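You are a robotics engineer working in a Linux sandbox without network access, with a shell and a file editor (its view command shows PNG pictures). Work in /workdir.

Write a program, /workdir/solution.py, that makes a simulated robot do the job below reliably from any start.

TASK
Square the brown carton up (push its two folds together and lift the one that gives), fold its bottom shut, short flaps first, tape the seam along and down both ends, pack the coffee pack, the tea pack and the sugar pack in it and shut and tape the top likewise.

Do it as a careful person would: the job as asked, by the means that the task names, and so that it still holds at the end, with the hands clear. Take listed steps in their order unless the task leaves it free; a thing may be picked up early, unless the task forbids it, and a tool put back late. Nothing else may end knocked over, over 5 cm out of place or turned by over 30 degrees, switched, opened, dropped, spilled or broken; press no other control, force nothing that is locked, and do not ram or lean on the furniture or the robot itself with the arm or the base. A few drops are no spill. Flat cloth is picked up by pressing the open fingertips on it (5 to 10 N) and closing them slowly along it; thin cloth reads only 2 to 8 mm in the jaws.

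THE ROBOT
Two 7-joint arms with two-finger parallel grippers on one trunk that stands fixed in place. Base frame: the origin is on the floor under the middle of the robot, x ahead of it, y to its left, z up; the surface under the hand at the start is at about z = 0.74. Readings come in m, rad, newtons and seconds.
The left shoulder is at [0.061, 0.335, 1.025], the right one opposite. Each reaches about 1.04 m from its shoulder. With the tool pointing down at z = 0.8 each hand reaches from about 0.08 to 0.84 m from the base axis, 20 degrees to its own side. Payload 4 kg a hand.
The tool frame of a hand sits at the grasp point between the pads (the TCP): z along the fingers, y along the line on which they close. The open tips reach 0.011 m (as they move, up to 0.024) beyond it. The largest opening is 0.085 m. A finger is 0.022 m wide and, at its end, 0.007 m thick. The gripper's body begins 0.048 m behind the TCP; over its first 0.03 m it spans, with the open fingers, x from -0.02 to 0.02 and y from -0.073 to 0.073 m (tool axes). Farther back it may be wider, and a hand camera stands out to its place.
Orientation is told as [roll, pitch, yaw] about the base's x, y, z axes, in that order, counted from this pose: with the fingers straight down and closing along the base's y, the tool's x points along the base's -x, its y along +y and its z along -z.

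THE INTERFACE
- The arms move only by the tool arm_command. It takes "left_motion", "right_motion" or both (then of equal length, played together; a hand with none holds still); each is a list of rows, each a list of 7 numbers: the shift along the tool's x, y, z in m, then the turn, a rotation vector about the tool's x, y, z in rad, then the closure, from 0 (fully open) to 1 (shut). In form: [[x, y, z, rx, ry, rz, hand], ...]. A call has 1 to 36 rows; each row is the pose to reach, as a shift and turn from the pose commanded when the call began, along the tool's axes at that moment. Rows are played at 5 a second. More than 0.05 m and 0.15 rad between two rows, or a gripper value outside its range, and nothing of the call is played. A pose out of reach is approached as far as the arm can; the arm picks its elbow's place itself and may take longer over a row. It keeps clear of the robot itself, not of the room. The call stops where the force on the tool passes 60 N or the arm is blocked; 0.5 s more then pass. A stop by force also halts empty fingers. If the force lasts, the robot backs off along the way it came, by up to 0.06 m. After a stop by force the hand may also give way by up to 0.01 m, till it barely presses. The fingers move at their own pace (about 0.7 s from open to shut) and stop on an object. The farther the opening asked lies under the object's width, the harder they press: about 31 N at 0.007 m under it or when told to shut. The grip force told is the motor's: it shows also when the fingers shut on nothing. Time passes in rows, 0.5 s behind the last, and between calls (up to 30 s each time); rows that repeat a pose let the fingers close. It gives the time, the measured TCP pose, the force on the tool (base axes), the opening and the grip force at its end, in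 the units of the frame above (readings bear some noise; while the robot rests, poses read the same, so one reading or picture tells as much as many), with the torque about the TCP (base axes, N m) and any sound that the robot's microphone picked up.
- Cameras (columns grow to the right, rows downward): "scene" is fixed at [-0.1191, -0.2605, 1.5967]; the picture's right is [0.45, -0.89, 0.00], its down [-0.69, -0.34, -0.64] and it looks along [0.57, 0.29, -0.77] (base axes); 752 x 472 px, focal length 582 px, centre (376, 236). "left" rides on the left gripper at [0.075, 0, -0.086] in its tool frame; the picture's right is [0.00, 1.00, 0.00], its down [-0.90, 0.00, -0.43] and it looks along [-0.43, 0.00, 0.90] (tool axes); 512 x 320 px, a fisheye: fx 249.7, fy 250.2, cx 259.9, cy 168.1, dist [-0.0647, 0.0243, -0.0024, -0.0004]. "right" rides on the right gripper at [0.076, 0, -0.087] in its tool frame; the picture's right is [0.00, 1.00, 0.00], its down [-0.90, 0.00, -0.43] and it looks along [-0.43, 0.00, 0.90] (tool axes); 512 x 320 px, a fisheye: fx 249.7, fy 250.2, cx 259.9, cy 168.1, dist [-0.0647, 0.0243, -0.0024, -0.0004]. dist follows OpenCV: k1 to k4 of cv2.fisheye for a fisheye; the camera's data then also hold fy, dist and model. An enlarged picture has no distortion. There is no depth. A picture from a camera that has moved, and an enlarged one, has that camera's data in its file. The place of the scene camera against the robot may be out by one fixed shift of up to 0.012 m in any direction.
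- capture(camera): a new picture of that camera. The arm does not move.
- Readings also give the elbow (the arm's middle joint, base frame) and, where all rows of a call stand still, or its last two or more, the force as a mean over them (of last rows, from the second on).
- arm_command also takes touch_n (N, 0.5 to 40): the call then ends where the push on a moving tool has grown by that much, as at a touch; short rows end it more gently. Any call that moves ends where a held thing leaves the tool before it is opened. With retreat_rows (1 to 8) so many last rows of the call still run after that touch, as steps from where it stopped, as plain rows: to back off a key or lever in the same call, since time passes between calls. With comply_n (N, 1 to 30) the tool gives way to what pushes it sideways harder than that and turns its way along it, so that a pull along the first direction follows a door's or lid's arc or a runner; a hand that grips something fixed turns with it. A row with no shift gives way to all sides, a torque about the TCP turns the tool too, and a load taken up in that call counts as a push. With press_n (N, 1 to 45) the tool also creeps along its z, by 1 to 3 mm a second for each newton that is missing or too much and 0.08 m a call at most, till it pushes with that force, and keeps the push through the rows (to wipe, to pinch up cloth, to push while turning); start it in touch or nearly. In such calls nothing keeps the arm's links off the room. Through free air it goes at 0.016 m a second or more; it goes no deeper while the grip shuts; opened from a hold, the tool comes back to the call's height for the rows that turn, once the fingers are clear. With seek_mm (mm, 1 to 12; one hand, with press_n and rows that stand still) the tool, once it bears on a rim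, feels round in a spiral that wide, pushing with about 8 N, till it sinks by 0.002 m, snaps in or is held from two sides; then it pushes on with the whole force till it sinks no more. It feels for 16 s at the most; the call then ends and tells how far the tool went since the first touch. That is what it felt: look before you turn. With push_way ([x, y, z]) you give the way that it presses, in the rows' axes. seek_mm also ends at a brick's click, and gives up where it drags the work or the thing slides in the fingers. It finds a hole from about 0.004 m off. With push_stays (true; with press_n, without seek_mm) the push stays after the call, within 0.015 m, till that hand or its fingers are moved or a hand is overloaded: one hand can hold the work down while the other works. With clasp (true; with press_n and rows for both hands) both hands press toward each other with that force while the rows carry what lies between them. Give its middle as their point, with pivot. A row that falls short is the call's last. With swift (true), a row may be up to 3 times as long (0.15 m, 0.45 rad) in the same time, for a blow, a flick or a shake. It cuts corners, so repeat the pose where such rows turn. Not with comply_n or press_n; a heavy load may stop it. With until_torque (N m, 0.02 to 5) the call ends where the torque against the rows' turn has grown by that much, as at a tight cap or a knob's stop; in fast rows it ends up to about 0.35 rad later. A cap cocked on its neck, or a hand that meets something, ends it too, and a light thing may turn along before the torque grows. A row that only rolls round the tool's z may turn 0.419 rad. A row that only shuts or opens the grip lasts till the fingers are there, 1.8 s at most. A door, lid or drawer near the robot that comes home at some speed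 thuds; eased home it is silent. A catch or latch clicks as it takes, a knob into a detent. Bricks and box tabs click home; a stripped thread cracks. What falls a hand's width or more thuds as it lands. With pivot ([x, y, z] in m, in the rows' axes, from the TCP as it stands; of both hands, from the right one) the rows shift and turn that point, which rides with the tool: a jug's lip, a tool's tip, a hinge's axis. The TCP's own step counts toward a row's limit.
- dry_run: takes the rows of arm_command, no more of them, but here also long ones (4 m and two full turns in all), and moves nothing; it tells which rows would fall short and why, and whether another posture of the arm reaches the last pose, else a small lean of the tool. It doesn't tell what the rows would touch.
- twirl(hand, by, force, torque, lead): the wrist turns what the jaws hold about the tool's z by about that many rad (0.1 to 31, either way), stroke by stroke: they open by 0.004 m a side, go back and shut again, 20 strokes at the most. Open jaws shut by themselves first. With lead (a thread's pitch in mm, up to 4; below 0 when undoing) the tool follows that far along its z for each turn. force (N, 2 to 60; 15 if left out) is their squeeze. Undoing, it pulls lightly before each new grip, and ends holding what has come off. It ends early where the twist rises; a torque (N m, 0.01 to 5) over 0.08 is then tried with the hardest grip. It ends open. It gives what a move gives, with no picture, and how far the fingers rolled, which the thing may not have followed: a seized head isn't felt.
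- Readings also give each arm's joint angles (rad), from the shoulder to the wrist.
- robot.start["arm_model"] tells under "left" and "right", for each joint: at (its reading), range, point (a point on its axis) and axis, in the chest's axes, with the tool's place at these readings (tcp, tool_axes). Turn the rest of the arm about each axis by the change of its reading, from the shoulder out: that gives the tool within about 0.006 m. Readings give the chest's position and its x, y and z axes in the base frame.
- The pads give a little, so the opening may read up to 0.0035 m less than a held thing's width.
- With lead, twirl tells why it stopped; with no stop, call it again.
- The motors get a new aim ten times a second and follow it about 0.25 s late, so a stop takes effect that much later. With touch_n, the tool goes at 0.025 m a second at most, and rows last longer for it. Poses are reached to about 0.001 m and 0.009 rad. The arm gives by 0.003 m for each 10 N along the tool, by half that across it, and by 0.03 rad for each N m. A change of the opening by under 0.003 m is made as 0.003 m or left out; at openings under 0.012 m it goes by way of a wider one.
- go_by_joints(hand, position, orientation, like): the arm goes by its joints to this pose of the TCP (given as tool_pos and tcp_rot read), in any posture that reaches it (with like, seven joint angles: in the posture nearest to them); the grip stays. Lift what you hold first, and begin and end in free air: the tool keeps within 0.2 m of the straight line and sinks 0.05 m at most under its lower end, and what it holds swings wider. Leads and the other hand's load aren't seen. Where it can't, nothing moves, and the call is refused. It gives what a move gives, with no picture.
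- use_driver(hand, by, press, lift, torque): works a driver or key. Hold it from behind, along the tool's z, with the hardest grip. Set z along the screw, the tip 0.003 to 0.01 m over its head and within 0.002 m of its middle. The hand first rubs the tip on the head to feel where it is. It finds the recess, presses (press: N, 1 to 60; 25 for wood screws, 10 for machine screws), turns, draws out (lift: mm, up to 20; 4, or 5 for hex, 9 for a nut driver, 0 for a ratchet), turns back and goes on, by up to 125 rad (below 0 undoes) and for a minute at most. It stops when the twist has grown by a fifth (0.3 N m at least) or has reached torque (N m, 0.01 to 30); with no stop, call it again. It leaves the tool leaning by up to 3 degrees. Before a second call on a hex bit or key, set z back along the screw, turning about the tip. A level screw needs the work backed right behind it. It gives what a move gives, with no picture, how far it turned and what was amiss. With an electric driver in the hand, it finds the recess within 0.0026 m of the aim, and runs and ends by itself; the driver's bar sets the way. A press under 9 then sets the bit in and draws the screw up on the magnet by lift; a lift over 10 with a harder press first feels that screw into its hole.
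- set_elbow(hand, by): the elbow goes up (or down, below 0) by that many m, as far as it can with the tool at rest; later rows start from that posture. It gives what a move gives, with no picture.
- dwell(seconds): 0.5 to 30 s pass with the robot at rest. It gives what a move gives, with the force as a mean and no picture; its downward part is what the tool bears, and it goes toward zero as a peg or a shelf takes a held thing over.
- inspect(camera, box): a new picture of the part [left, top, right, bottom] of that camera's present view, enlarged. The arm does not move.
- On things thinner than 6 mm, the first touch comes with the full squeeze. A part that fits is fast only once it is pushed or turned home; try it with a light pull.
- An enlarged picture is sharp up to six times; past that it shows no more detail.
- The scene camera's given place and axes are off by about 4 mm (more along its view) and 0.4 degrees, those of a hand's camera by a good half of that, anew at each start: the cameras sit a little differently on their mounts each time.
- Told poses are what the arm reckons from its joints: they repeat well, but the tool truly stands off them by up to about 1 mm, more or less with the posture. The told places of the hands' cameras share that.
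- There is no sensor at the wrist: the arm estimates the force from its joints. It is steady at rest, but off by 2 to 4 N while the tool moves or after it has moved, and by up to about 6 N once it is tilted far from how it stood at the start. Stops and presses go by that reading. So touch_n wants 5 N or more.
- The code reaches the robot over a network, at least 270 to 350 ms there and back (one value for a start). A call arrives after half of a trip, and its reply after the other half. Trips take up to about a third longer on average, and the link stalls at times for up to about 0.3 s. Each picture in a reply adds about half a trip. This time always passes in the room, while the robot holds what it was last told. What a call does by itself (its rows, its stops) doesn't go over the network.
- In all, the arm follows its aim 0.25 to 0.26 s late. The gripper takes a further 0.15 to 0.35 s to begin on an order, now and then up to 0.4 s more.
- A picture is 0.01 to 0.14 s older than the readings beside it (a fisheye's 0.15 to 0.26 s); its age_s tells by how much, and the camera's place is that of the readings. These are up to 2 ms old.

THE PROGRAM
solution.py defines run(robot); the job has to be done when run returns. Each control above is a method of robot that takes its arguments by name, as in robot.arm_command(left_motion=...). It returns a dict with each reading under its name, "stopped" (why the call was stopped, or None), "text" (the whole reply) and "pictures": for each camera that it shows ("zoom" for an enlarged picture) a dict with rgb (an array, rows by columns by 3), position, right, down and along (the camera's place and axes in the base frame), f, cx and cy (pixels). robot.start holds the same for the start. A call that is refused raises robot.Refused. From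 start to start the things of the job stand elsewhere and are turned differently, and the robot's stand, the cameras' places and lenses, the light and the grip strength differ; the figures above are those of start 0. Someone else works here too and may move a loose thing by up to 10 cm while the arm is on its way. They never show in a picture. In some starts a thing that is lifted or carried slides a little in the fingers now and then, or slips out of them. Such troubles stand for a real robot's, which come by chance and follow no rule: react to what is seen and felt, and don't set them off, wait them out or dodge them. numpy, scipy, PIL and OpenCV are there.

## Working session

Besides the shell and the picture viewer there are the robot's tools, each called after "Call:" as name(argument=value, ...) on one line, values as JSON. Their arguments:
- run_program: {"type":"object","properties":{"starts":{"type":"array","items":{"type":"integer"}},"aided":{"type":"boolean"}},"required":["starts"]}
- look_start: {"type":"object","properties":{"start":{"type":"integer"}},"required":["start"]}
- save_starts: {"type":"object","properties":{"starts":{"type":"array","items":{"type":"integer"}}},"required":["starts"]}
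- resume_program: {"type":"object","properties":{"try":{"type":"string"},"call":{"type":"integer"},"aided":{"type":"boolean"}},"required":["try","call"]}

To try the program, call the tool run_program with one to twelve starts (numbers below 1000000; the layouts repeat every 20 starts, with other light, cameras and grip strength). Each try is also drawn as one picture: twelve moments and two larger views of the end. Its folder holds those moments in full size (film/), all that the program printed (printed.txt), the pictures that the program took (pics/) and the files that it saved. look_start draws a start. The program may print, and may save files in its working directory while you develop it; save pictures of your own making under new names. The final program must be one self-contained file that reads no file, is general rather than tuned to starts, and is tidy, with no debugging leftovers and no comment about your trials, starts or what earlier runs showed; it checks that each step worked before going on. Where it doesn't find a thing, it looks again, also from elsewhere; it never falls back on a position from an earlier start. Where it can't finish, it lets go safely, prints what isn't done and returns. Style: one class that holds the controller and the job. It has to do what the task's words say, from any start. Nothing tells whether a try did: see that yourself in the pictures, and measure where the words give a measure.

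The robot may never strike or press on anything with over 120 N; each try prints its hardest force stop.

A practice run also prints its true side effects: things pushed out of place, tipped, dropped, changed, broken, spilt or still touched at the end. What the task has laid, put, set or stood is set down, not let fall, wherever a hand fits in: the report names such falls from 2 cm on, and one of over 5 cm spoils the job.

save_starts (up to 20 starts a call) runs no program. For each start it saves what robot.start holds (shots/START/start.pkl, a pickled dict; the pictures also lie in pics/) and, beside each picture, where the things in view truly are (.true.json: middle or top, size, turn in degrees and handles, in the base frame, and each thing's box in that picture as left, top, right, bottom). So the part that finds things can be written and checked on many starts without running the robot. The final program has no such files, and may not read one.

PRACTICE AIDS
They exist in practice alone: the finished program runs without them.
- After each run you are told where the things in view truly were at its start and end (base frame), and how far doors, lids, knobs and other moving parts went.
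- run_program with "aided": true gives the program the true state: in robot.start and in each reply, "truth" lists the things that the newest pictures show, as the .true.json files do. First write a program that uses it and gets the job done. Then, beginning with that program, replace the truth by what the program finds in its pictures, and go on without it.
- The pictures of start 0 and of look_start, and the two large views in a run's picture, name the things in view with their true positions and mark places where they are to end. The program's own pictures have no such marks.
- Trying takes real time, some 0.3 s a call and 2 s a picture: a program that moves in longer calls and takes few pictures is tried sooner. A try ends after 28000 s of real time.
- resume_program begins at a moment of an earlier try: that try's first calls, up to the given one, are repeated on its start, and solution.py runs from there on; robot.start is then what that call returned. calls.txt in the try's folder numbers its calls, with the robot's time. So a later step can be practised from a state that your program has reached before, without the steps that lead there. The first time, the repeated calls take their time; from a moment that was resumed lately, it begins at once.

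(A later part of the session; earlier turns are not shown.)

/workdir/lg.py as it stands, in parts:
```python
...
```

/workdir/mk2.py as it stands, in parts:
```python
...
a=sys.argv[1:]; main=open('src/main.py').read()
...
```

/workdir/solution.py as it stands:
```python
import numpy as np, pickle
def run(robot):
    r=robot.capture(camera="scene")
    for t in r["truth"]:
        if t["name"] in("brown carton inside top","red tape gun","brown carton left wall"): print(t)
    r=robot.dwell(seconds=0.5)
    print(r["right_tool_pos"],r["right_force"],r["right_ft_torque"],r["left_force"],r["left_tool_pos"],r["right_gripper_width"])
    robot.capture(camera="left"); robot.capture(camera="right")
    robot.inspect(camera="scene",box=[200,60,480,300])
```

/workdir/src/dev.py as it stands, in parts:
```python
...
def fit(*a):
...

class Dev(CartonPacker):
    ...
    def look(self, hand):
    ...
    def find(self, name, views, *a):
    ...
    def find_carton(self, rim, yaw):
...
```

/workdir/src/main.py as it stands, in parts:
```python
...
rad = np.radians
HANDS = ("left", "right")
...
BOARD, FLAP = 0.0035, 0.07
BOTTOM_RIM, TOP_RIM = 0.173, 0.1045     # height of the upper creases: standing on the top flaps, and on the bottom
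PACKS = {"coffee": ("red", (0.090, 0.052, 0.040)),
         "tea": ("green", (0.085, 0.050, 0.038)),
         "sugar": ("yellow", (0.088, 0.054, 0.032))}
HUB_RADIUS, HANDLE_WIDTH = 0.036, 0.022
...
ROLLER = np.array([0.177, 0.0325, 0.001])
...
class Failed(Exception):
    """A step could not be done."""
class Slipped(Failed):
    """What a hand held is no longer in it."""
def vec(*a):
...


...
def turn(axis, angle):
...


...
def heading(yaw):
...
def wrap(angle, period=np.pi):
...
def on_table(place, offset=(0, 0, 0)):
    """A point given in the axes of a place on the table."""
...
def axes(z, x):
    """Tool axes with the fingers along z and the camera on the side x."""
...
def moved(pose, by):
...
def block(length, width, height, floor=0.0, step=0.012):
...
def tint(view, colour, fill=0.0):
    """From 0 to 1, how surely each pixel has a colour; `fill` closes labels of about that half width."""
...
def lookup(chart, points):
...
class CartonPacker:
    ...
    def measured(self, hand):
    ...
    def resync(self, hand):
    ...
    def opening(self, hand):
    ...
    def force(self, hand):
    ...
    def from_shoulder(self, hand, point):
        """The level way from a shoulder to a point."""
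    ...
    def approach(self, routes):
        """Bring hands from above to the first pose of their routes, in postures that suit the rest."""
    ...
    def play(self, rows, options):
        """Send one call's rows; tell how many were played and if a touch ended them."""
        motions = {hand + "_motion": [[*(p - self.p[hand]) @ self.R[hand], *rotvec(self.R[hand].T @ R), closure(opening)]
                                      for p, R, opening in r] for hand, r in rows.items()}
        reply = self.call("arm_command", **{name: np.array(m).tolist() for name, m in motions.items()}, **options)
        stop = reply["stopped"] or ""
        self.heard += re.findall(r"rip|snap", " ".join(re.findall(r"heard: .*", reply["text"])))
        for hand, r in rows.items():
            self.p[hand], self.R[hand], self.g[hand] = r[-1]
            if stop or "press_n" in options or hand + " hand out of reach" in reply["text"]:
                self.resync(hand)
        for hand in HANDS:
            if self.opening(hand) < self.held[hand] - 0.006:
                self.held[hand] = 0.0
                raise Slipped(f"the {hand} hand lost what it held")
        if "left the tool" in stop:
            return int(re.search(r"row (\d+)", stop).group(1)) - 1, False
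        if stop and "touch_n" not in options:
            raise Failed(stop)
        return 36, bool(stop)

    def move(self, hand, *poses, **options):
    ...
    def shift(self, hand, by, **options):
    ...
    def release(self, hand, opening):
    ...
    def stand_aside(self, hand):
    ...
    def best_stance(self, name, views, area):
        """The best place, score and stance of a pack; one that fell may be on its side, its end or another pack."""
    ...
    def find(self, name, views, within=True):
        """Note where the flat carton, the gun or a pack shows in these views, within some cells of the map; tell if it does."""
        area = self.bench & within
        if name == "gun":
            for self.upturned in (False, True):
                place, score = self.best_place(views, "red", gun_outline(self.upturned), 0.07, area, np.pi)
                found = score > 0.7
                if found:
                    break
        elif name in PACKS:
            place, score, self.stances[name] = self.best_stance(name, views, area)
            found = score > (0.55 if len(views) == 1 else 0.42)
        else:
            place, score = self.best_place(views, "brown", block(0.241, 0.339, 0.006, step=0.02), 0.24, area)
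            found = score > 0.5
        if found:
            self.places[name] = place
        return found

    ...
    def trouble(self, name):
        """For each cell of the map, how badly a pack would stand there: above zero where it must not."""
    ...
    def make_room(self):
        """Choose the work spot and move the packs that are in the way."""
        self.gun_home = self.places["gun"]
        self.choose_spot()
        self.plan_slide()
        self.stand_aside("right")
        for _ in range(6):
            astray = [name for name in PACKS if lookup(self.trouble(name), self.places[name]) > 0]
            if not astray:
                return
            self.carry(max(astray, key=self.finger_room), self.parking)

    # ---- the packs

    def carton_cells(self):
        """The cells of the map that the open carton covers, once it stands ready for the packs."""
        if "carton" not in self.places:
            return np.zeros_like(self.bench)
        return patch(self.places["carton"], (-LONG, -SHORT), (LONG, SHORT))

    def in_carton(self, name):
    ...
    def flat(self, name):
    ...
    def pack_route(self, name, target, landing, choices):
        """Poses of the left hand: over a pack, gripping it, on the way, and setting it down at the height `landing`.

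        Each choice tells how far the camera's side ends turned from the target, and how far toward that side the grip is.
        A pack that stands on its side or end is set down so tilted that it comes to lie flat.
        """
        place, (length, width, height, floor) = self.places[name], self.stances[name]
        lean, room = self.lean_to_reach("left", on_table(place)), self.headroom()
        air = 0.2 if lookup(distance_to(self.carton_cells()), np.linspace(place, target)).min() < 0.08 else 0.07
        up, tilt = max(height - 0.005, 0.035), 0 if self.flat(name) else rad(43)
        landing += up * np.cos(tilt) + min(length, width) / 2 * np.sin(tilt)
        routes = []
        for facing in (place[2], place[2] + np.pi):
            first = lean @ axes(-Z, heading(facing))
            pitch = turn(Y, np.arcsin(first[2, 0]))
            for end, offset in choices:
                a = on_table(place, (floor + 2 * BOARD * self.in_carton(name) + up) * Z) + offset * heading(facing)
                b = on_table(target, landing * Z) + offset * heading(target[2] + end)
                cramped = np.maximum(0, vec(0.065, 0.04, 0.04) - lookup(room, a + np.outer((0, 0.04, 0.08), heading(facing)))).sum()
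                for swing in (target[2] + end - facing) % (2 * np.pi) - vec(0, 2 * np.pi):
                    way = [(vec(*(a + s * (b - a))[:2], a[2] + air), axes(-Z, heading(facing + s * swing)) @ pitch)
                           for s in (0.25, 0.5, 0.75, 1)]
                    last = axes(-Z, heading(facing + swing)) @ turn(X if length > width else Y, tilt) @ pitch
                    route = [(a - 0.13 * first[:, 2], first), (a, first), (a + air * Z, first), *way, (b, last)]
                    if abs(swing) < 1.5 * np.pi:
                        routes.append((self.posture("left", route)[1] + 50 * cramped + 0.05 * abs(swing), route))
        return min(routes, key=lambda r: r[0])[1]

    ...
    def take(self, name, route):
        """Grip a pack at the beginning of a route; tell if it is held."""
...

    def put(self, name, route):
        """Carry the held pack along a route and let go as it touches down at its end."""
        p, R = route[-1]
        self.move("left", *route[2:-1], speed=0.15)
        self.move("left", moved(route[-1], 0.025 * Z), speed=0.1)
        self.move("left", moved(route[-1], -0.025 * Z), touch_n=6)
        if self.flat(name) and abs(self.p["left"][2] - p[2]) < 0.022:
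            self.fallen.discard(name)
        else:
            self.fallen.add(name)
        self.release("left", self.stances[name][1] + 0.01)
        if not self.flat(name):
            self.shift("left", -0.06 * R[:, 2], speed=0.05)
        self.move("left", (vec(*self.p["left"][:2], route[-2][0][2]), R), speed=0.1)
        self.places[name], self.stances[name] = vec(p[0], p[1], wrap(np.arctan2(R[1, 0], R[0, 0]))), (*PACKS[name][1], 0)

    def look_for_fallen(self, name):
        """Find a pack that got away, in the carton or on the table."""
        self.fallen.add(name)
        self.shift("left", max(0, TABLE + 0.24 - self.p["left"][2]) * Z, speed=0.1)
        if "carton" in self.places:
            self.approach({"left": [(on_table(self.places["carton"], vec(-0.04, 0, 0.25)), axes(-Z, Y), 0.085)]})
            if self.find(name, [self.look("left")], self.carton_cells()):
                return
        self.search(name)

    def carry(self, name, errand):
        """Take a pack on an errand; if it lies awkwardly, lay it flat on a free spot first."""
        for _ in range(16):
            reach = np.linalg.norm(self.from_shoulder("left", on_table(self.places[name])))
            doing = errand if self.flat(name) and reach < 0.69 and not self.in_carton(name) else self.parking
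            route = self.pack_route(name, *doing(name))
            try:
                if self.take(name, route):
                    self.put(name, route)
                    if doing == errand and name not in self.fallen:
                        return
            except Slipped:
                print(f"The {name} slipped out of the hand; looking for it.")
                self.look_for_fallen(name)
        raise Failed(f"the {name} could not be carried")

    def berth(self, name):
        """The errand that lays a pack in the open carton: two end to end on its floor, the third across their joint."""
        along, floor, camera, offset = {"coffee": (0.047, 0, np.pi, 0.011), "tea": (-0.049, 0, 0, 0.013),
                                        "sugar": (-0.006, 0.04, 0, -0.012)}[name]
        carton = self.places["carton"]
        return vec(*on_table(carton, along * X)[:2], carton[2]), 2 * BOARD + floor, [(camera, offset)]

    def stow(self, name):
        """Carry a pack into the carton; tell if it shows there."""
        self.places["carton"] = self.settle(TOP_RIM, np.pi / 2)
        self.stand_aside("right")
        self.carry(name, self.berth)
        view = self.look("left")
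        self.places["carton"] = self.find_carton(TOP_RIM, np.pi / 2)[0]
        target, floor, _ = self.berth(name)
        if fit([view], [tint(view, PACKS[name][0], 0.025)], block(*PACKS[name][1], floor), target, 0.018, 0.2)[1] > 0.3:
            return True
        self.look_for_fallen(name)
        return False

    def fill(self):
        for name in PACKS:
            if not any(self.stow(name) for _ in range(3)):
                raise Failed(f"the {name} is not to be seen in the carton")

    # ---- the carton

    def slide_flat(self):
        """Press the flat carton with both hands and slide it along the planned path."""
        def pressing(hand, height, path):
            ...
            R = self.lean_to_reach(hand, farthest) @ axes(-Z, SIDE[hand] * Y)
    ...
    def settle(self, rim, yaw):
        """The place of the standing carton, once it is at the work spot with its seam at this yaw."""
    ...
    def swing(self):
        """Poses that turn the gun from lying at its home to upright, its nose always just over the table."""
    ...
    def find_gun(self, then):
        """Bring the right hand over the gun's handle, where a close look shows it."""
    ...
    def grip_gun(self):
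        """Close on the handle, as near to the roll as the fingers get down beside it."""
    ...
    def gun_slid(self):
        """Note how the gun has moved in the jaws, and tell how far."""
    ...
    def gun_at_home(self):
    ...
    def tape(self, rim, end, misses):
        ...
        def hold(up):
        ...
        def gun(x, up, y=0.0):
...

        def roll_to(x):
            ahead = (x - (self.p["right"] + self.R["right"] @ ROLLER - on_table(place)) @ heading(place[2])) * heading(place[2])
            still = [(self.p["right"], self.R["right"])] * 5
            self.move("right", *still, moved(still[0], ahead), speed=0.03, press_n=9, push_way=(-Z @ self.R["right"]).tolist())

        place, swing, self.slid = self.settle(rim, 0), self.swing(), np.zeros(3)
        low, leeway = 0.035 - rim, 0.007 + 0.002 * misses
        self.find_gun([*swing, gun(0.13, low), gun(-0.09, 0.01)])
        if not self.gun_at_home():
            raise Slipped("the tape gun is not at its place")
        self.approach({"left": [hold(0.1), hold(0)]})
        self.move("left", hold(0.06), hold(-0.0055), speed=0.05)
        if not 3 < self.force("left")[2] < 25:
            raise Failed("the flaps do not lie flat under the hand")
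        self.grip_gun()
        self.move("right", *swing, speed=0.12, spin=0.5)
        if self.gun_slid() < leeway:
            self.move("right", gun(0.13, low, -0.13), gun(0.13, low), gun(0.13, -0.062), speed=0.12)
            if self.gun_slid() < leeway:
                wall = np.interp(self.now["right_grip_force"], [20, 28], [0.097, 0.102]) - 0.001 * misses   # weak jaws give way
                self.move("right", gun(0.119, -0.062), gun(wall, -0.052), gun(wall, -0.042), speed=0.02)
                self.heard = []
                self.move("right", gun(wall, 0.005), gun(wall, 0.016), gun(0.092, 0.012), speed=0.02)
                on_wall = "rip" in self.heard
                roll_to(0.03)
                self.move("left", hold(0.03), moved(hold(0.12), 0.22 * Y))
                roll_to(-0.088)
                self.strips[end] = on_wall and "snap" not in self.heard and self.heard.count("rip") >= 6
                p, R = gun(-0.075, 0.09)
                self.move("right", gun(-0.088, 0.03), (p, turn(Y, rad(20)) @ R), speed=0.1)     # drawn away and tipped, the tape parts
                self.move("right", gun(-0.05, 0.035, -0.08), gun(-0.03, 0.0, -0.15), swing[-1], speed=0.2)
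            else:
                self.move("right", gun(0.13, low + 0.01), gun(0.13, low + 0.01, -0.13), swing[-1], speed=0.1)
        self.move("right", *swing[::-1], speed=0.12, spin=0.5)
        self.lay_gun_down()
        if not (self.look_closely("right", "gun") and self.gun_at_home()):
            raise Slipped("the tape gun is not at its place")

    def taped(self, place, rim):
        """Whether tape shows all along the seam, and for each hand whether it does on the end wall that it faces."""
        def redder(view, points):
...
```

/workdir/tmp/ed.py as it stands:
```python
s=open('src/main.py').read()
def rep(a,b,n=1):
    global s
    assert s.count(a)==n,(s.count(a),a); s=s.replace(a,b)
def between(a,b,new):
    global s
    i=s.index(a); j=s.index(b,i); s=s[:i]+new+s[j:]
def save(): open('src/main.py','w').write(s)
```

View /workdir/tmp/a.png

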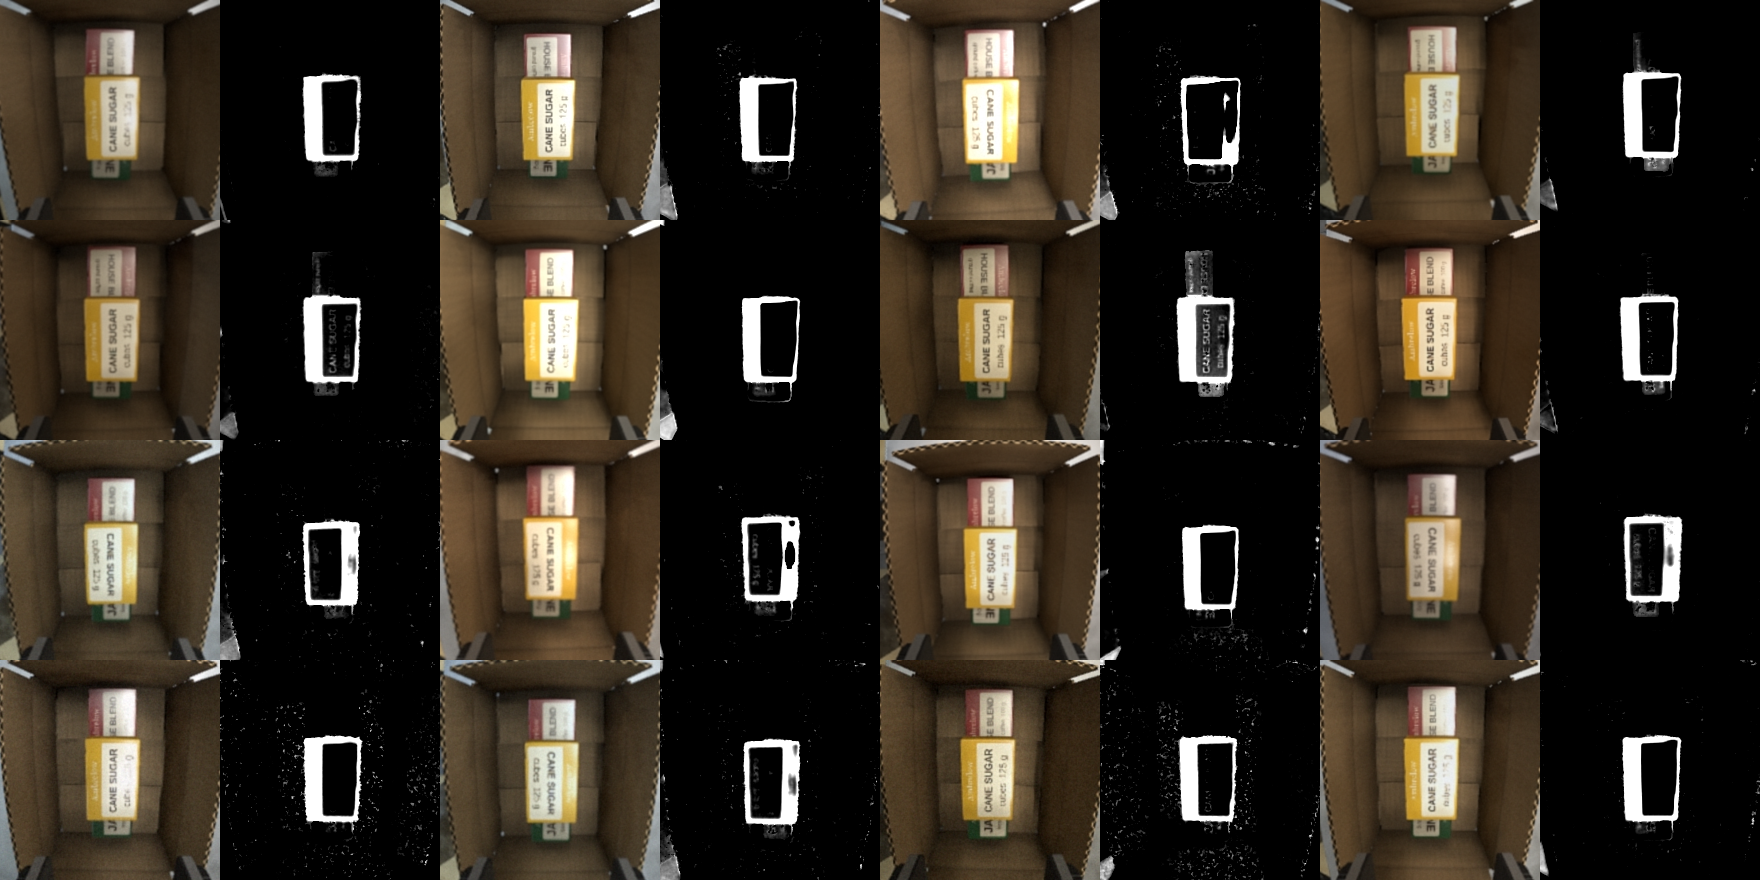

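```bash
cd /workdir; cat > tmp/e1.py <<'EOF'
exec(open('tmp/ed.py').read())
rep('''            if stop or "press_n" in options or hand + " hand out of reach" in reply["text"]:
                self.resync(hand)
        for hand in HANDS:
''','''            if stop or "press_n" in options or hand + " hand out of reach" in reply["text"]:
                self.resync(hand)
        for hand in HANDS:
            if stop and np.linalg.norm(self.p[hand] - self.measured(hand)[0]) > 0.0025:     # a stop ends the press of both
                self.resync(hand)
''')
rep('''            place, score, self.stances[name] = self.best_stance(name, views, area)
            found = score > (0.55 if len(views) == 1 else 0.42)
''','''            place, score, stance = self.best_stance(name, views, area)
            found = score > (0.55 if len(views) == 1 else 0.42)
            if found:
                self.stances[name] = stance
''')
between('''        for _ in range(6):
            astray =''','''    # ---- the packs''','''        for tries in range(12):
            astray = [name for name in PACKS if name in self.fallen or lookup(self.trouble(name), self.places[name]) > 0.003 * tries]
            if not astray:
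                return
            name = max(astray, key=self.finger_room)
            self.carry(name, self.parking)
            self.find(name, [self.look("left")])
        raise Failed("the packs could not be moved out of the way")

''')
rep('''        Each choice tells how far the camera's side ends turned from the target, and how far toward that side the grip is.
        A pack that stands on its side or end is set down so tilted that it comes to lie flat.
''','''        Each choice tells how far the camera's side ends turned from the target, and how far toward that side the grip is.
        A pack that stands on its side or end is set down so tilted that it comes to lie flat. Into the carton it goes
        nearer to the middle, and out to the end wall only below the rim.
''')
rep('''        routes = []
        for facing in''','''        inward = 0.25 * (on_table(self.places["carton"]) - on_table(target)) if lookup(self.carton_cells(), target) else 0
        routes = []
        for facing in''')
rep('''                    way = [(vec(*(a + s * (b - a))[:2], a[2] + air), axes(-Z, heading(facing + s * swing)) @ pitch)''',
    '''                    way = [(vec(*(a + s * (b + inward - a))[:2], a[2] + air), axes(-Z, heading(facing + s * swing)) @ pitch)''')
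rep('''                    route = [(a - 0.13 * first[:, 2], first), (a, first), (a + air * Z, first), *way, (b, last)]
''','''                    route = [(a - 0.13 * first[:, 2], first), (a, first), (a + air * Z, first), *way,
                             (b + inward + 0.065 * Z, last), (b + 0.046 * Z, last), (b, last)]
''')
between('''    def put(self, name, route):''','''    def look_for_fallen''','''    def put(self, name, route):
        """Carry the held pack along a route and let go as it touches down; tell if that is at the route's end.

        If something in the carton is in the way, the pack is taken back to where it came from.
        """
        p, R = route[-1]
        self.move("left", *route[2:-3], speed=0.15)
        self.move("left", *route[-3:-1], speed=0.1)
        self.move("left", (p - 0.025 * Z, R), touch_n=6)
        arrived = abs(self.p["left"][2] - p[2]) < 0.022
        if not arrived and lookup(self.carton_cells(), p):
            p, R = route[1]
            self.move("left", *route[-2:1:-1], speed=0.12)
            self.move("left", (p - 0.025 * Z, R), touch_n=6)
        self.release("left", self.stances[name][1] + 0.01)
        if not self.flat(name):
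            self.shift("left", -0.06 * R[:, 2], speed=0.05)
        self.move("left", (vec(*self.p["left"][:2], route[2][0][2]), R), speed=0.1)
        self.fallen = self.fallen - {name} if arrived and self.flat(name) else self.fallen | {name}
        self.places[name], self.stances[name] = vec(p[0], p[1], wrap(np.arctan2(R[1, 0], R[0, 0]))), (*PACKS[name][1], 0)
        return arrived

''')
between('''    def carry(self, name, errand):''','''    # ---- the carton''','''    def carry(self, name, errand):
        """Take a pack on an errand and tell if it arrives; if it lies awkwardly, lay it flat on a free spot first."""
        for _ in range(16):
            reach = np.linalg.norm(self.from_shoulder("left", on_table(self.places[name])))
            doing = errand if self.flat(name) and reach < 0.69 and not self.in_carton(name) else self.parking
            route = self.pack_route(name, *doing(name))
            try:
                if self.take(name, route):
                    arrived = self.put(name, route)
                    if doing == errand:
                        return arrived
            except Slipped:
                print(f"The {name} slipped out of the hand; looking for it.")
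                self.look_for_fallen(name)
        raise Failed(f"the {name} could not be carried")

    def berth(self, name):
        """The errand that lays a pack in the open carton: two end to end on its floor, the third across their joint."""
        along, floor, camera, offset = {"coffee": (0.052, 0, np.pi, 0.013), "tea": (-0.052, 0, 0, 0.013),
                                        "sugar": (-0.004, 0.04, 0, -0.012)}[name]
        carton = self.places["carton"]
        return vec(*on_table(carton, along * X)[:2], carton[2]), 2 * BOARD + floor, [(camera, offset)]

    def stow(self, name):
        """Carry a pack into the carton and see that it shows there; tell if its berth was free."""
        for _ in range(3):
            self.places["carton"] = self.settle(TOP_RIM, np.pi / 2)
            self.stand_aside("right")
            if not self.carry(name, self.berth):
                return False
            view = self.look("left")
            self.places["carton"] = self.find_carton(TOP_RIM, np.pi / 2)[0]
            target, floor, _ = self.berth(name)
            if fit([view], [tint(view, PACKS[name][0], 0.025)], block(*PACKS[name][1], floor), target, 0.018, 0.2)[1] > 0.3:
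                return True
            self.look_for_fallen(name)
        raise Failed(f"the {name} is not to be seen in the carton")

    def fill(self):
        """Stow the packs one by one; if one finds its berth taken, empty the carton and begin again."""
        for _ in range(3):
            if all(self.stow(name) for name in PACKS):
                return
            self.places["carton"] = self.settle(TOP_RIM, np.pi / 2)
            self.stand_aside("right")
            for name in filter(self.in_carton, reversed(PACKS)):
                self.look_for_fallen(name)
                self.carry(name, self.parking)
        raise Failed("the packs do not go into the carton")

''')
between('''        def roll_to(x):''','''        self.move("right", *swing[::-1]''','''        def roll_to(x):
            """Roll along the seam under a steady press; tell if the tape held and the roller ran freely."""
            ahead = (x - (self.p["right"] + self.R["right"] @ ROLLER - on_table(place)) @ heading(place[2])) * heading(place[2])
            still = [(self.p["right"], self.R["right"])] * 5
            self.move("right", *still, moved(still[0], ahead), speed=0.03, press_n=9, push_way=(-Z @ self.R["right"]).tolist())
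            return "snap" not in self.heard and self.opening("right") < HANDLE_WIDTH + 0.002

        def begin_strip():
            """Roll up the far wall and over its edge while the left hand holds the carton; tell if the tape is being drawn."""
            wall = np.interp(self.now["right_grip_force"], [20, 28], [0.097, 0.102]) - 0.001 * misses   # weak jaws give way
            self.move("left", hold(-0.0055), speed=0.05)
            self.move("right", gun(0.119, -0.062), gun(wall, -0.052), gun(wall, -0.042), speed=0.02)
            self.heard = []
            self.move("right", gun(wall, 0.005), gun(wall, 0.016), gun(0.092, 0.012), speed=0.02)
            return "rip" in self.heard and roll_to(0.03)

        place, swing, self.slid = self.settle(rim, 0), self.swing(), np.zeros(3)
        low, leeway = 0.035 - rim, 0.007 + 0.002 * misses
        self.find_gun([*swing, gun(0.13, low), gun(-0.09, 0.01)])
        if not self.gun_at_home():
            raise Slipped("the tape gun is not at its place")
        self.approach({"left": [hold(0.1), hold(0)]})
        self.grip_gun()
        self.move("left", hold(0.06), hold(-0.0055), speed=0.05)
        if not 3 < self.force("left")[2] < 25:
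            raise Failed("the flaps do not lie flat under the hand")
        self.move("right", *swing, speed=0.12, spin=0.5)
        if self.gun_slid() < leeway:
            self.move("right", gun(0.13, low, -0.13), gun(0.13, low), gun(0.13, -0.062), speed=0.12)
            if self.gun_slid() < leeway and begin_strip():
                self.move("left", hold(0.03), moved(hold(0.12), 0.22 * Y))
                self.strips[end] = roll_to(-0.088) and self.heard.count("rip") >= 6
                p, R = gun(-0.075, 0.09)
                self.move("right", gun(-0.088, 0.03), (p, turn(Y, rad(20)) @ R), speed=0.1)     # drawn away and tipped, the tape parts
                self.move("right", gun(-0.05, 0.035, -0.08), gun(-0.03, 0.0, -0.15), swing[-1], speed=0.2)
            else:
                self.shift("right", 0.025 * Z, speed=0.05)
                behind = gun(0.13, self.p["right"][2] - gun(0, 0)[0][2])
                self.move("right", behind, gun(0.13, low + 0.01), gun(0.13, low + 0.01, -0.13), swing[-1], speed=0.1)
''')
save()
EOF
python3 tmp/e1.py; sed -i 's/def stow(self, name):\n//' src/dev.py; python3 mk2.py; python3 -c "import solution"; cat tmp/p8.py | head -30
```

```text
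import pickle,sys,glob,numpy as np
from multiprocessing import Pool
exec(open('src/main.py').read())
class R0: pass
r=R0(); r.start=pickle.load(open('shots/5/start.pkl','rb'))
fit0=fit; LOG=[]
def fit(views,images,outline,*a):
    p,s=fit0(views,images,outline,*a)
    def sc(k,wt):
        out=[]
        for v,i in zip(views,images):
            pts,A,B=(outline[:,n]@turn(Z,p[2]).T for n in range(3)); pts=pts+on_table(p); sight=v['position']-pts
            shows=((A*sight).sum(-1)>0)!=((B*sight).sum(-1)>0); o=0.7*k*(A+B)
            c=sample(v,i,(pts-o)[None])[0]-wt*sample(v,i,(pts+o)[None])[0]; out.append((shows*c).sum()/shows.sum())
        return max(out)
    LOG.append((p,[sc(0.004,1),sc(0.007,1),sc(0.007,2),sc(0.009,2)])); return p,s
def one(run):
    S=pickle.load(open(run+'/shots.pkl','rb')); j=CartonPacker(r); j.__dict__.update(pickle.load(open(run+'/state1.pkl','rb'))[1])
    G=[S[:4]]+[[s] for s in S if 'take' in s['who'][:2]]; Q=[s for s in S if 'search' in s['who']]
    G+=[Q[i:i+4] for i in range(0,len(Q),4)]; out=[]
    j.places['gun']=j.gun_home if j.gun_home is not None else j.places['gun']; j.bench=j.bench&~j.footprint('gun',0.03)&(np.linalg.norm(j.from_shoulder('left',GRID),axis=2)<0.85)
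    for g in G:
        vs=[j.balanced(s['view']) for s in g]; T={t['name']:t for s in g for t in s['truth']}
        for n,(col,size) in PACKS.items():
            t=T.get(n+' pack'); LOG.clear(); j.best_place(vs,col,block(*size),0.05,fill=0.025)
            c=vec(*t['centre']) if t else vec(9,9,0)
            near=len(g)>1 or np.linalg.norm((c-vs[0]['position']-0.075*vs[0]['along']/np.hypot(*vs[0]['along'][:2]))[:2])<0.03
            for p,s in LOG:
                d=np.linalg.norm(p[:2]-c[:2])
                if d>0.06: out.append((n,len(g),0,s,run,g[0]['time'],p))
```

```bash
cd /workdir; cat > tmp/x_block.py <<'EOF'

def extra(self): pass
_berth = CartonPacker.berth
def berth(self, name):
    t, f, c = _berth(self, name)
    if name == "coffee" and not getattr(self, "again", False):
        t = vec(*self.places["carton"]); c = [(np.pi, 0.0)]
    if name == "tea": self.again = True
    return t, f, c
Dev.berth = berth
EOF
X=tmp/x_block.py python3 mk2.py 052_start126 6 7
```

```text
resume runs/052_start126 ['270', '846.2', 's', 'arm_command'] 846.2
```

Call:
resume_program(try="052_start126", call=270, aided=true)

```text
start 126: the program ran to its end; ended at 1235 s after 169 calls; force stops 0; side effects: none; picture: runs/055_start126/film.png
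truly, at the start (base frame, m): coffee pack middle [0.494, 0.106, 0.76], turned 6.0 degrees; brown carton inside top [0.535, -0.136, 0.813], turned -115.0 degrees; tea pack middle [0.492, 0.198, 0.759], turned -88.0 degrees; sugar pack middle [0.655, 0.046, 0.756], turned 102.0 degrees; brown carton back bottom flap middle [0.438, -0.245, 0.751], turned to 0.0 degrees (shut 90.0, open 0.0); brown carton right bottom flap middle [0.428, -0.273, 0.744], turned to -0.0 degrees (shut 90.0, open 0.0); brown carton back wall middle [0.515, -0.282, 0.751], turned to 178.0 degrees (shut 90.0, open 0.0); brown carton front bottom flap middle [0.498, -0.118, 0.742], turned to 0.0 degrees (shut 90.0, open 0.0); brown carton left bottom flap middle [0.514, -0.093, 0.748], turned to 0.0 degrees (shut 90.0, open 0.0); brown carton right wall middle [0.502, -0.309, 0.744], turned to 2.0 degrees (shut 90.0, open 0.0); brown carton left wall middle [0.589, -0.128, 0.748], turned to 2.0 degrees (shut 90.0, open 0.0); brown carton back top flap middle [0.593, -0.319, 0.751], turned to 0.0 degrees (shut 90.0, open 0.0); brown carton right top flap middle [0.577, -0.344, 0.744], turned to -0.0 degrees (shut 90.0, open 0.0); serving board middle [0.53, 0.415, 0.748], turned -90.0 degrees; brown carton front top flap middle [0.654, -0.193, 0.742], turned to 0.0 degrees (shut 90.0, open 0.0); brown carton left top flap middle [0.663, -0.164, 0.748], turned to 0.0 degrees (shut 90.0, open 0.0)
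truly, at the end (base frame, m): brown carton middle [0.521, -0.141, 0.792], turned -90.0 degrees; coffee pack middle [0.447, -0.094, 0.768], turned 93.0 degrees; tea pack middle [0.452, -0.193, 0.766], turned 93.0 degrees; sugar pack middle [0.45, -0.145, 0.802], turned 93.0 degrees; brown carton right top flap middle [0.451, -0.245, 0.875], turned to -0.0 degrees (shut 90.0, open 0.0); brown carton left top flap middle [0.449, -0.042, 0.875], turned to 0.0 degrees (shut 90.0, open 0.0); brown carton back top flap middle [0.377, -0.146, 0.879], turned to -1.1 degrees (shut 90.0, open 0.0); brown carton front top flap middle [0.521, -0.141, 0.879], turned to 0.2 degrees (shut 90.0, open 0.0); brown carton right wall middle [0.45, -0.245, 0.792], turned to 88.6 degrees (shut 90.0, open 0.0); brown carton left wall middle [0.449, -0.042, 0.792], turned to 88.6 degrees (shut 90.0, open 0.0); brown carton back wall middle [0.378, -0.146, 0.792], turned to 91.4 degrees (shut 90.0, open 0.0); brown carton right bottom flap middle [0.449, -0.21, 0.746], turned to 89.8 degrees (shut 90.0, open 0.0); brown carton left bottom flap middle [0.45, -0.077, 0.745], turned to 89.8 degrees (shut 90.0, open 0.0); red tape gun middle [0.53, -0.511, 0.769], turned 5.0 degrees; brown carton back bottom flap middle [0.413, -0.145, 0.742], turned to 90.0 degrees (shut 90.0, open 0.0); brown carton front bottom flap middle [0.486, -0.142, 0.742], turned to 90.1 degrees (shut 90.0, open 0.0)
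truly, parts that move: brown carton back bottom flap turns from 90 (shut) to 0 (open) degrees: 0 at the start, 0 to 90.3 on the way, 90 at the end; brown carton right bottom flap turns from 90 (shut) to 0 (open) degrees: -0 at the start, -0 to 150.3 on the way, 89.8 at the end; brown carton back wall turns from 90 (shut) to 0 (open) degrees: 178 at the start, 45 to 178 on the way, 91.4 at the end; brown carton front bottom flap turns from 90 (shut) to 0 (open) degrees: 0 at the start, 0 to 90.3 on the way, 90.1 at the end; brown carton left bottom flap turns from 90 (shut) to 0 (open) degrees: 0 at the start, 0 to 148.1 on the way, 89.8 at the end; brown carton right wall turns from 90 (shut) to 0 (open) degrees: 2 at the start, 2 to 135 on the way, 88.6 at the end; brown carton left wall turns from 90 (shut) to 0 (open) degrees: 2 at the start, 2 to 135 on the way, 88.6 at the end; brown carton back top flap turns from 90 (shut) to 0 (open) degrees: 0 at the start, -1.1 to 1.7 on the way, -1.1 at the end
The tea slipped out of the hand; looking for it.
```

```bash
cd /workdir; python3 lg.py 055 126 0 9999 'put|stowed|take|find|The' | cut -c1-130
```

```text
862 find coffee True [0.492,0.107,0.08] [1.0] err [-2.5,0.7] -1.4
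869 take l[0.4915,0.1071,0.7745] F[-0.7,-1.5,1.2] w0.072
876 put l[0.4494,-0.142,0.9745] F[-1.1,0.4,-0.5] w0.0511
878 put l[0.4493,-0.1419,0.8275] F[-0.8,-0.9,-0.5] w0.0511
882 put l[0.449,-0.1418,0.7822] F[0.1,-0.7,1.0] w0.0511 ! touch
886 put l[0.4486,-0.1426,0.9747] F[-0.3,-0.4,-0.2] w0.0625
900 stowed coffee True [0.55] [0.453,-0.196,0.767]
918 find tea True [0.497,0.231,0.005] [1.0] err [-3.0,1.0] 0.3
925 take l[0.5099,0.2314,0.7747] F[-0.4,-0.3,-0.1] w0.0704
929 put l[0.5004,0.1732,0.9757] F[-1.4,-2.1,-0.4] w0.0383 ! heard: thud | left-tool(l)
The tea slipped out of the hand; looking for it.
940 find tea False [0.497,0.231,0.005] []  (0.085,0.05,0.038,0) 0.759
958 find tea True [0.51,0.211,0.075] [0.55,0.39,0.39,0.33] err [0.5,-6.5] 1.3 (0.085,0.038,0.05,0) 0.759
969 find tea True [0.507,0.218,0.041] [1.0,0.68,0.62,0.44] err [-2.0,0.5] -0.7 (0.085,0.05,0.038,0) 0.759
976 find tea True [0.507,0.218,0.044] [1.0,0.77,0.53,0.43] err [-2.5,0.7] -0.5 (0.085,0.05,0.038,0) 0.759
983 take l[0.5196,0.2186,0.775] F[-1.0,-0.9,0.0] w0.07
990 put l[0.4501,-0.1696,0.9746] F[-0.8,-0.7,-1.0] w0.0491
993 put l[0.4509,-0.1823,0.8281] F[-1.3,0.3,-0.1] w0.0491
994 put l[0.4515,-0.1821,0.8226] F[-1.0,0.8,1.0] w0.0491 ! touch
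1001 put l[0.5175,0.2182,0.9751] F[-0.7,-1.4,-0.4] w0.0491
1010 put l[0.5182,0.2184,0.7754] F[-1.9,-1.2,1.7] w0.0491 ! touch
1014 put l[0.5181,0.2182,0.9755] F[-0.4,-0.6,-0.6] w0.0605
1014 stowed tea False [0.43] [0.509,0.217,0.759]
1035 find coffee True [0.452,-0.201,-1.501] [1.0,0.66,0.6,0.47] err [-1.5,-4.8] 0.0 (0.09,0.052,0.04,0) 0.767
1046 find coffee True [0.452,-0.201,-1.501] [1.0,0.67,0.6,0.47] err [-1.0,-4.8] 0.0 (0.09,0.052,0.04,0) 0.767
1053 take l[0.4508,-0.1884,0.7815] F[-0.8,-1.2,2.0] w0.0644
1060 put l[0.4612,0.0657,0.9817] F[-0.9,-1.1,-1.0] w0.0517
1062 put l[0.4619,0.0649,0.821] F[-1.1,-1.0,-0.9] w0.0517
1065 put l[0.4619,0.0654,0.7757] F[-0.6,0.2,1.2] w0.0517 ! touch
1070 put l[0.4614,0.0658,0.9822] F[-1.5,-0.8,-0.4] w0.0616
1093 find coffee True [0.452,0.066,-0.008] [1.0] err [-3.2,-0.0] -0.4
1100 take l[0.4645,0.0662,0.7748] F[-0.4,-0.3,1.6] w0.0724
1107 put l[0.4471,-0.1169,0.9746] F[-1.0,0.7,-0.9] w0.0511
1110 put l[0.4477,-0.1035,0.8275] F[-1.6,-1.1,-0.7] w0.0511
1113 put l[0.4473,-0.104,0.7826] F[-0.9,0.2,1.2] w0.0511 ! touch
1117 put l[0.447,-0.1039,0.9744] F[-0.8,0.1,-0.4] w0.0625
1132 stowed coffee True [0.99] [0.447,-0.094,0.767]
1150 find tea True [0.506,0.219,0.046] [1.0,0.73,0.5,0.43] err [-2.5,1.3] -0.4 (0.085,0.05,0.038,0) 0.759
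1157 find tea True [0.506,0.219,0.046] [1.0,0.65,0.51,0.43] err [-2.0,0.8] -0.4 (0.085,0.05,0.038,0) 0.759
1164 take l[0.5189,0.2196,0.7747] F[-1.2,-0.5,1.4] w0.0704
1171 put l[0.4494,-0.169,0.9747] F[-0.9,0.1,0.1] w0.0491
1174 put l[0.4504,-0.1822,0.8287] F[-0.9,-0.2,-0.6] w0.0491
1177 put l[0.451,-0.1821,0.7822] F[-1.9,-0.8,0.0] w0.0491 ! touch
1182 put l[0.451,-0.1825,0.9751] F[-1.8,-0.5,-0.5] w0.0605
1190 stowed tea True [1.0] [0.452,-0.193,0.766]
1204 find sugar True [0.655,0.044,-1.353] [0.97,0.17] err [-0.3,-2.5] 0.5
1210 take l[0.6578,0.031,0.7747] F[-1.6,-0.2,0.1] w0.0743
1216 put l[0.4498,-0.158,0.9751] F[-1.2,0.2,-1.5] w0.0544
1218 put l[0.45,-0.1589,0.8682] F[-1.4,-0.5,-0.3] w0.0544
1222 put l[0.4502,-0.16,0.8225] F[-1.0,-0.2,0.0] w0.0544 ! touch
1226 put l[0.4499,-0.159,0.9747] F[-1.5,-0.7,-0.9] w0.0644
1233 stowed sugar True [0.93] [0.45,-0.145,0.802]
```

```bash
cd /workdir; python3 mk2.py; cp src/main.py tmp/main_055.py
```

```text
(no output)
```

Call:
run_program(starts=[132,123,124,127,128,129,130,131,135,136,137,138], aided=true)

```text
start 132: the program ran to its end; ended at 1622 s after 535 calls; force stops 0; side effects: none; picture: runs/056_start132/film.png
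truly, at the start (base frame, m): brown carton middle [0.547, -0.066, 0.742], turned -103.0 degrees; coffee pack middle [0.369, 0.11, 0.76], turned 2.0 degrees; brown carton inside top [0.504, -0.056, 0.813], turned -103.0 degrees; tea pack middle [0.356, 0.227, 0.759], turned 166.0 degrees; sugar pack middle [0.531, 0.14, 0.756], turned -40.0 degrees; brown carton back wall middle [0.515, -0.202, 0.751], turned to 178.0 degrees (shut 90.0, open 0.0); brown carton right wall middle [0.508, -0.232, 0.744], turned to 2.0 degrees (shut 90.0, open 0.0); brown carton back bottom flap middle [0.431, -0.182, 0.751], turned to 0.0 degrees (shut 90.0, open 0.0); brown carton back top flap middle [0.599, -0.222, 0.751], turned to 0.0 degrees (shut 90.0, open 0.0); brown carton right bottom flap middle [0.428, -0.212, 0.744], turned to -0.0 degrees (shut 90.0, open 0.0); red tape gun middle [0.507, -0.392, 0.769], turned 25.0 degrees; brown carton front bottom flap middle [0.464, -0.046, 0.742], turned to 0.0 degrees (shut 90.0, open 0.0); brown carton left wall middle [0.554, -0.037, 0.748], turned to 2.0 degrees (shut 90.0, open 0.0); brown carton front top flap middle [0.631, -0.086, 0.742], turned to 0.0 degrees (shut 90.0, open 0.0); brown carton left bottom flap middle [0.474, -0.018, 0.748], turned to 0.0 degrees (shut 90.0, open 0.0); brown carton left top flap middle [0.635, -0.056, 0.748], turned to 0.0 degrees (shut 90.0, open 0.0)
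truly, at the end (base frame, m): brown carton middle [0.522, -0.022, 0.792], turned -91.0 degrees; brown carton right top flap middle [0.449, -0.087, 0.839], turned to 89.8 degrees (shut 90.0, open 0.0); brown carton left top flap middle [0.45, 0.045, 0.839], turned to 89.8 degrees (shut 90.0, open 0.0); brown carton right wall middle [0.449, -0.123, 0.792], turned to 90.2 degrees (shut 90.0, open 0.0); brown carton left wall middle [0.451, 0.081, 0.792], turned to 90.2 degrees (shut 90.0, open 0.0); brown carton front top flap middle [0.486, -0.022, 0.843], turned to 90.2 degrees (shut 90.0, open 0.0); brown carton back top flap middle [0.414, -0.021, 0.843], turned to 90.1 degrees (shut 90.0, open 0.0); brown carton back wall middle [0.378, -0.02, 0.792], turned to 89.8 degrees (shut 90.0, open 0.0); red tape gun middle [0.504, -0.397, 0.769], turned 24.0 degrees; carton leaflet middle [0.784, -0.135, 0.873], turned -90.0 degrees
truly, parts that move: brown carton back wall turns from 90 (shut) to 0 (open) degrees: 178 at the start, 45.4 to 178 on the way, 89.8 at the end; brown carton right wall turns from 90 (shut) to 0 (open) degrees: 2 at the start, 2 to 134.6 on the way, 90.2 at the end; brown carton back bottom flap turns from 90 (shut) to 0 (open) degrees: 0 at the start, 0 to 90.3 on the way, 90 at the end; brown carton back top flap turns from 90 (shut) to 0 (open) degrees: 0 at the start, 0 to 91.3 on the way, 90.1 at the end; brown carton right bottom flap turns from 90 (shut) to 0 (open) degrees: -0 at the start, -0 to 149.1 on the way, 89.7 at the end; brown carton front bottom flap turns from 90 (shut) to 0 (open) degrees: 0 at the start, 0 to 90.3 on the way, 90 at the end; brown carton left wall turns from 90 (shut) to 0 (open) degrees: 2 at the start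, 2 to 134.6 on the way, 90.2 at the end; brown carton front top flap turns from 90 (shut) to 0 (open) degrees: 0 at the start, -1 to 90.3 on the way, 90.2 at the end
all done

start 123: the program ran to its end; ended at 1119 s after 406 calls; force stops 0; side effects: none; picture: runs/056_start123/film.png
truly, at the start (base frame, m): brown carton middle [0.479, -0.249, 0.742], turned -82.0 degrees; coffee pack middle [0.444, 0.13, 0.76], turned -164.0 degrees; brown carton inside top [0.434, -0.256, 0.813], turned -82.0 degrees; tea pack middle [0.608, -0.086, 0.759], turned 145.0 degrees; sugar pack middle [0.475, -0.058, 0.756], turned 156.0 degrees; red tape gun middle [0.521, -0.583, 0.769], turned 1.0 degrees; brown carton right wall middle [0.503, -0.418, 0.744], turned to 2.0 degrees (shut 90.0, open 0.0); brown carton back wall middle [0.499, -0.388, 0.751], turned to 178.0 degrees (shut 90.0, open 0.0); brown carton left bottom flap middle [0.393, -0.231, 0.748], turned to 0.0 degrees (shut 90.0, open 0.0); brown carton right bottom flap middle [0.421, -0.429, 0.744], turned to -0.0 degrees (shut 90.0, open 0.0); brown carton back top flap middle [0.584, -0.375, 0.751], turned to 0.0 degrees (shut 90.0, open 0.0); brown carton back bottom flap middle [0.413, -0.4, 0.751], turned to 0.0 degrees (shut 90.0, open 0.0); brown carton left wall middle [0.474, -0.219, 0.748], turned to 2.0 degrees (shut 90.0, open 0.0); brown carton front bottom flap middle [0.393, -0.261, 0.742], turned to 0.0 degrees (shut 90.0, open 0.0); brown carton left top flap middle [0.556, -0.208, 0.748], turned to 0.0 degrees (shut 90.0, open 0.0); brown carton front top flap middle [0.564, -0.237, 0.742], turned to 0.0 degrees (shut 90.0, open 0.0)
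truly, at the end (base frame, m): brown carton middle [0.438, -0.222, 0.861], turned -4.0 degrees; coffee pack middle [0.444, 0.13, 0.76], turned -164.0 degrees; brown carton inside top [0.443, -0.151, 0.906], turned -4.0 degrees; tea pack middle [0.632, -0.015, 0.759], turned 180.0 degrees; sugar pack middle [0.537, 0.065, 0.756], turned -180.0 degrees; brown carton back bottom flap middle [0.444, -0.115, 0.912], turned to 90.3 degrees (shut 90.0, open 0.0); brown carton back wall middle [0.446, -0.079, 0.861], turned to 89.4 degrees (shut 90.0, open 0.0); brown carton left bottom flap middle [0.376, -0.146, 0.908], turned to 90.0 degrees (shut 90.0, open 0.0); brown carton right bottom flap middle [0.508, -0.156, 0.908], turned to 90.0 degrees (shut 90.0, open 0.0); brown carton left wall middle [0.34, -0.144, 0.861], turned to 90.6 degrees (shut 90.0, open 0.0); brown carton front bottom flap middle [0.44, -0.187, 0.912], turned to 90.2 degrees (shut 90.0, open 0.0); red tape gun middle [0.522, -0.582, 0.769], turned 3.0 degrees; brown carton back top flap middle [0.446, -0.079, 0.775], turned to -0.3 degrees (shut 90.0, open 0.0); brown carton right wall middle [0.544, -0.157, 0.861], turned to 90.6 degrees (shut 90.0, open 0.0); brown carton left top flap middle [0.34, -0.144, 0.779], turned to 0.0 degrees (shut 90.0, open 0.0); brown carton right top flap middle [0.544, -0.158, 0.779], turned to 0.0 degrees (shut 90.0, open 0.0)
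truly, parts that move: brown carton right wall turns from 90 (shut) to 0 (open) degrees: 2 at the start, 2 to 135 on the way, 90.6 at the end; brown carton back wall turns from 90 (shut) to 0 (open) degrees: 178 at the start, 45 to 178 on the way, 89.4 at the end; brown carton left bottom flap turns from 90 (shut) to 0 (open) degrees: 0 at the start, 0 to 148.5 on the way, 90 at the end; brown carton right bottom flap turns from 90 (shut) to 0 (open) degrees: -0 at the start, -0 to 150.5 on the way, 90 at the end; brown carton back top flap turns from 90 (shut) to 0 (open) degrees: 0 at the start, -1.1 to 0.5 on the way, -0.3 at the end; brown carton back bottom flap turns from 90 (shut) to 0 (open) degrees: 0 at the start, 0 to 90.3 on the way, 90.3 at the end; brown carton left wall turns from 90 (shut) to 0 (open) degrees: 2 at the start, 2 to 135 on the way, 90.6 at the end; brown carton front bottom flap turns from 90 (shut) to 0 (open) degrees: 0 at the start, 0 to 90.3 on the way, 90.2 at the end
Stopped, because no unbroken strip of tape could be laid. Not done: tape the bottom; turn the carton upright; pack the coffee, the tea and the sugar; fold the top shut; tape the top; extra

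start 124: the program ran to its end; ended at 1508 s after 514 calls; force stops 0; side effects: none; picture: runs/056_start124/film.png
truly, at the start (base frame, m): coffee pack middle [0.404, 0.047, 0.76], turned 16.0 degrees; brown carton inside top [0.436, -0.15, 0.813], turned -113.0 degrees; tea pack middle [0.351, 0.186, 0.759], turned 96.0 degrees; sugar pack middle [0.51, 0.113, 0.756], turned -91.0 degrees; brown carton back wall middle [0.423, -0.296, 0.751], turned to 178.0 degrees (shut 90.0, open 0.0); brown carton back top flap middle [0.502, -0.329, 0.751], turned to 0.0 degrees (shut 90.0, open 0.0); brown carton left wall middle [0.489, -0.139, 0.748], turned to 2.0 degrees (shut 90.0, open 0.0); brown carton front top flap middle [0.557, -0.201, 0.742], turned to 0.0 degrees (shut 90.0, open 0.0); brown carton left top flap middle [0.565, -0.171, 0.748], turned to 0.0 degrees (shut 90.0, open 0.0); brown carton right wall middle [0.411, -0.324, 0.744], turned to 2.0 degrees (shut 90.0, open 0.0); brown carton right top flap middle [0.487, -0.356, 0.744], turned to -0.0 degrees (shut 90.0, open 0.0); brown carton back bottom flap middle [0.343, -0.262, 0.751], turned to 0.0 degrees (shut 90.0, open 0.0); brown carton left bottom flap middle [0.413, -0.107, 0.748], turned to 0.0 degrees (shut 90.0, open 0.0); brown carton front bottom flap middle [0.398, -0.133, 0.742], turned to 0.0 degrees (shut 90.0, open 0.0); brown carton right bottom flap middle [0.335, -0.291, 0.744], turned to -0.0 degrees (shut 90.0, open 0.0); carton leaflet middle [0.804, -0.25, 0.873], turned -93.0 degrees
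truly, at the end (base frame, m): brown carton middle [0.521, -0.14, 0.792], turned -91.0 degrees; brown carton right top flap middle [0.448, -0.206, 0.839], turned to 89.9 degrees (shut 90.0, open 0.0); brown carton left top flap middle [0.451, -0.074, 0.839], turned to 89.9 degrees (shut 90.0, open 0.0); brown carton right wall middle [0.448, -0.242, 0.792], turned to 88.8 degrees (shut 90.0, open 0.0); brown carton left wall middle [0.45, -0.038, 0.792], turned to 88.8 degrees (shut 90.0, open 0.0); brown carton back top flap middle [0.413, -0.141, 0.843], turned to 90.2 degrees (shut 90.0, open 0.0); brown carton front top flap middle [0.485, -0.139, 0.843], turned to 90.2 degrees (shut 90.0, open 0.0); brown carton back wall middle [0.377, -0.14, 0.792], turned to 91.2 degrees (shut 90.0, open 0.0); red tape gun middle [0.499, -0.506, 0.769], turned 15.0 degrees
truly, parts that move: brown carton back wall turns from 90 (shut) to 0 (open) degrees: 178 at the start, 45 to 178 on the way, 91.2 at the end; brown carton back top flap turns from 90 (shut) to 0 (open) degrees: 0 at the start, -0.6 to 91.1 on the way, 90.2 at the end; brown carton left wall turns from 90 (shut) to 0 (open) degrees: 2 at the start, 2 to 135 on the way, 88.8 at the end; brown carton front top flap turns from 90 (shut) to 0 (open) degrees: 0 at the start, -0.8 to 90.3 on the way, 90.2 at the end; brown carton left top flap turns from 90 (shut) to 0 (open) degrees: 0 at the start, 0 to 105.3 on the way, 89.9 at the end; brown carton right wall turns from 90 (shut) to 0 (open) degrees: 2 at the start, 2 to 135 on the way, 88.8 at the end; brown carton right top flap turns from 90 (shut) to 0 (open) degrees: -0 at the start, -0 to 106.6 on the way, 89.9 at the end; brown carton back bottom flap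 turns from 90 (shut) to 0 (open) degrees: 0 at the start, 0 to 90.3 on the way, 90 at the end
all done

start 127: the program ran to its end; ended at 1568 s after 526 calls; force stops 0; side effects: none; picture: runs/056_start127/film.png
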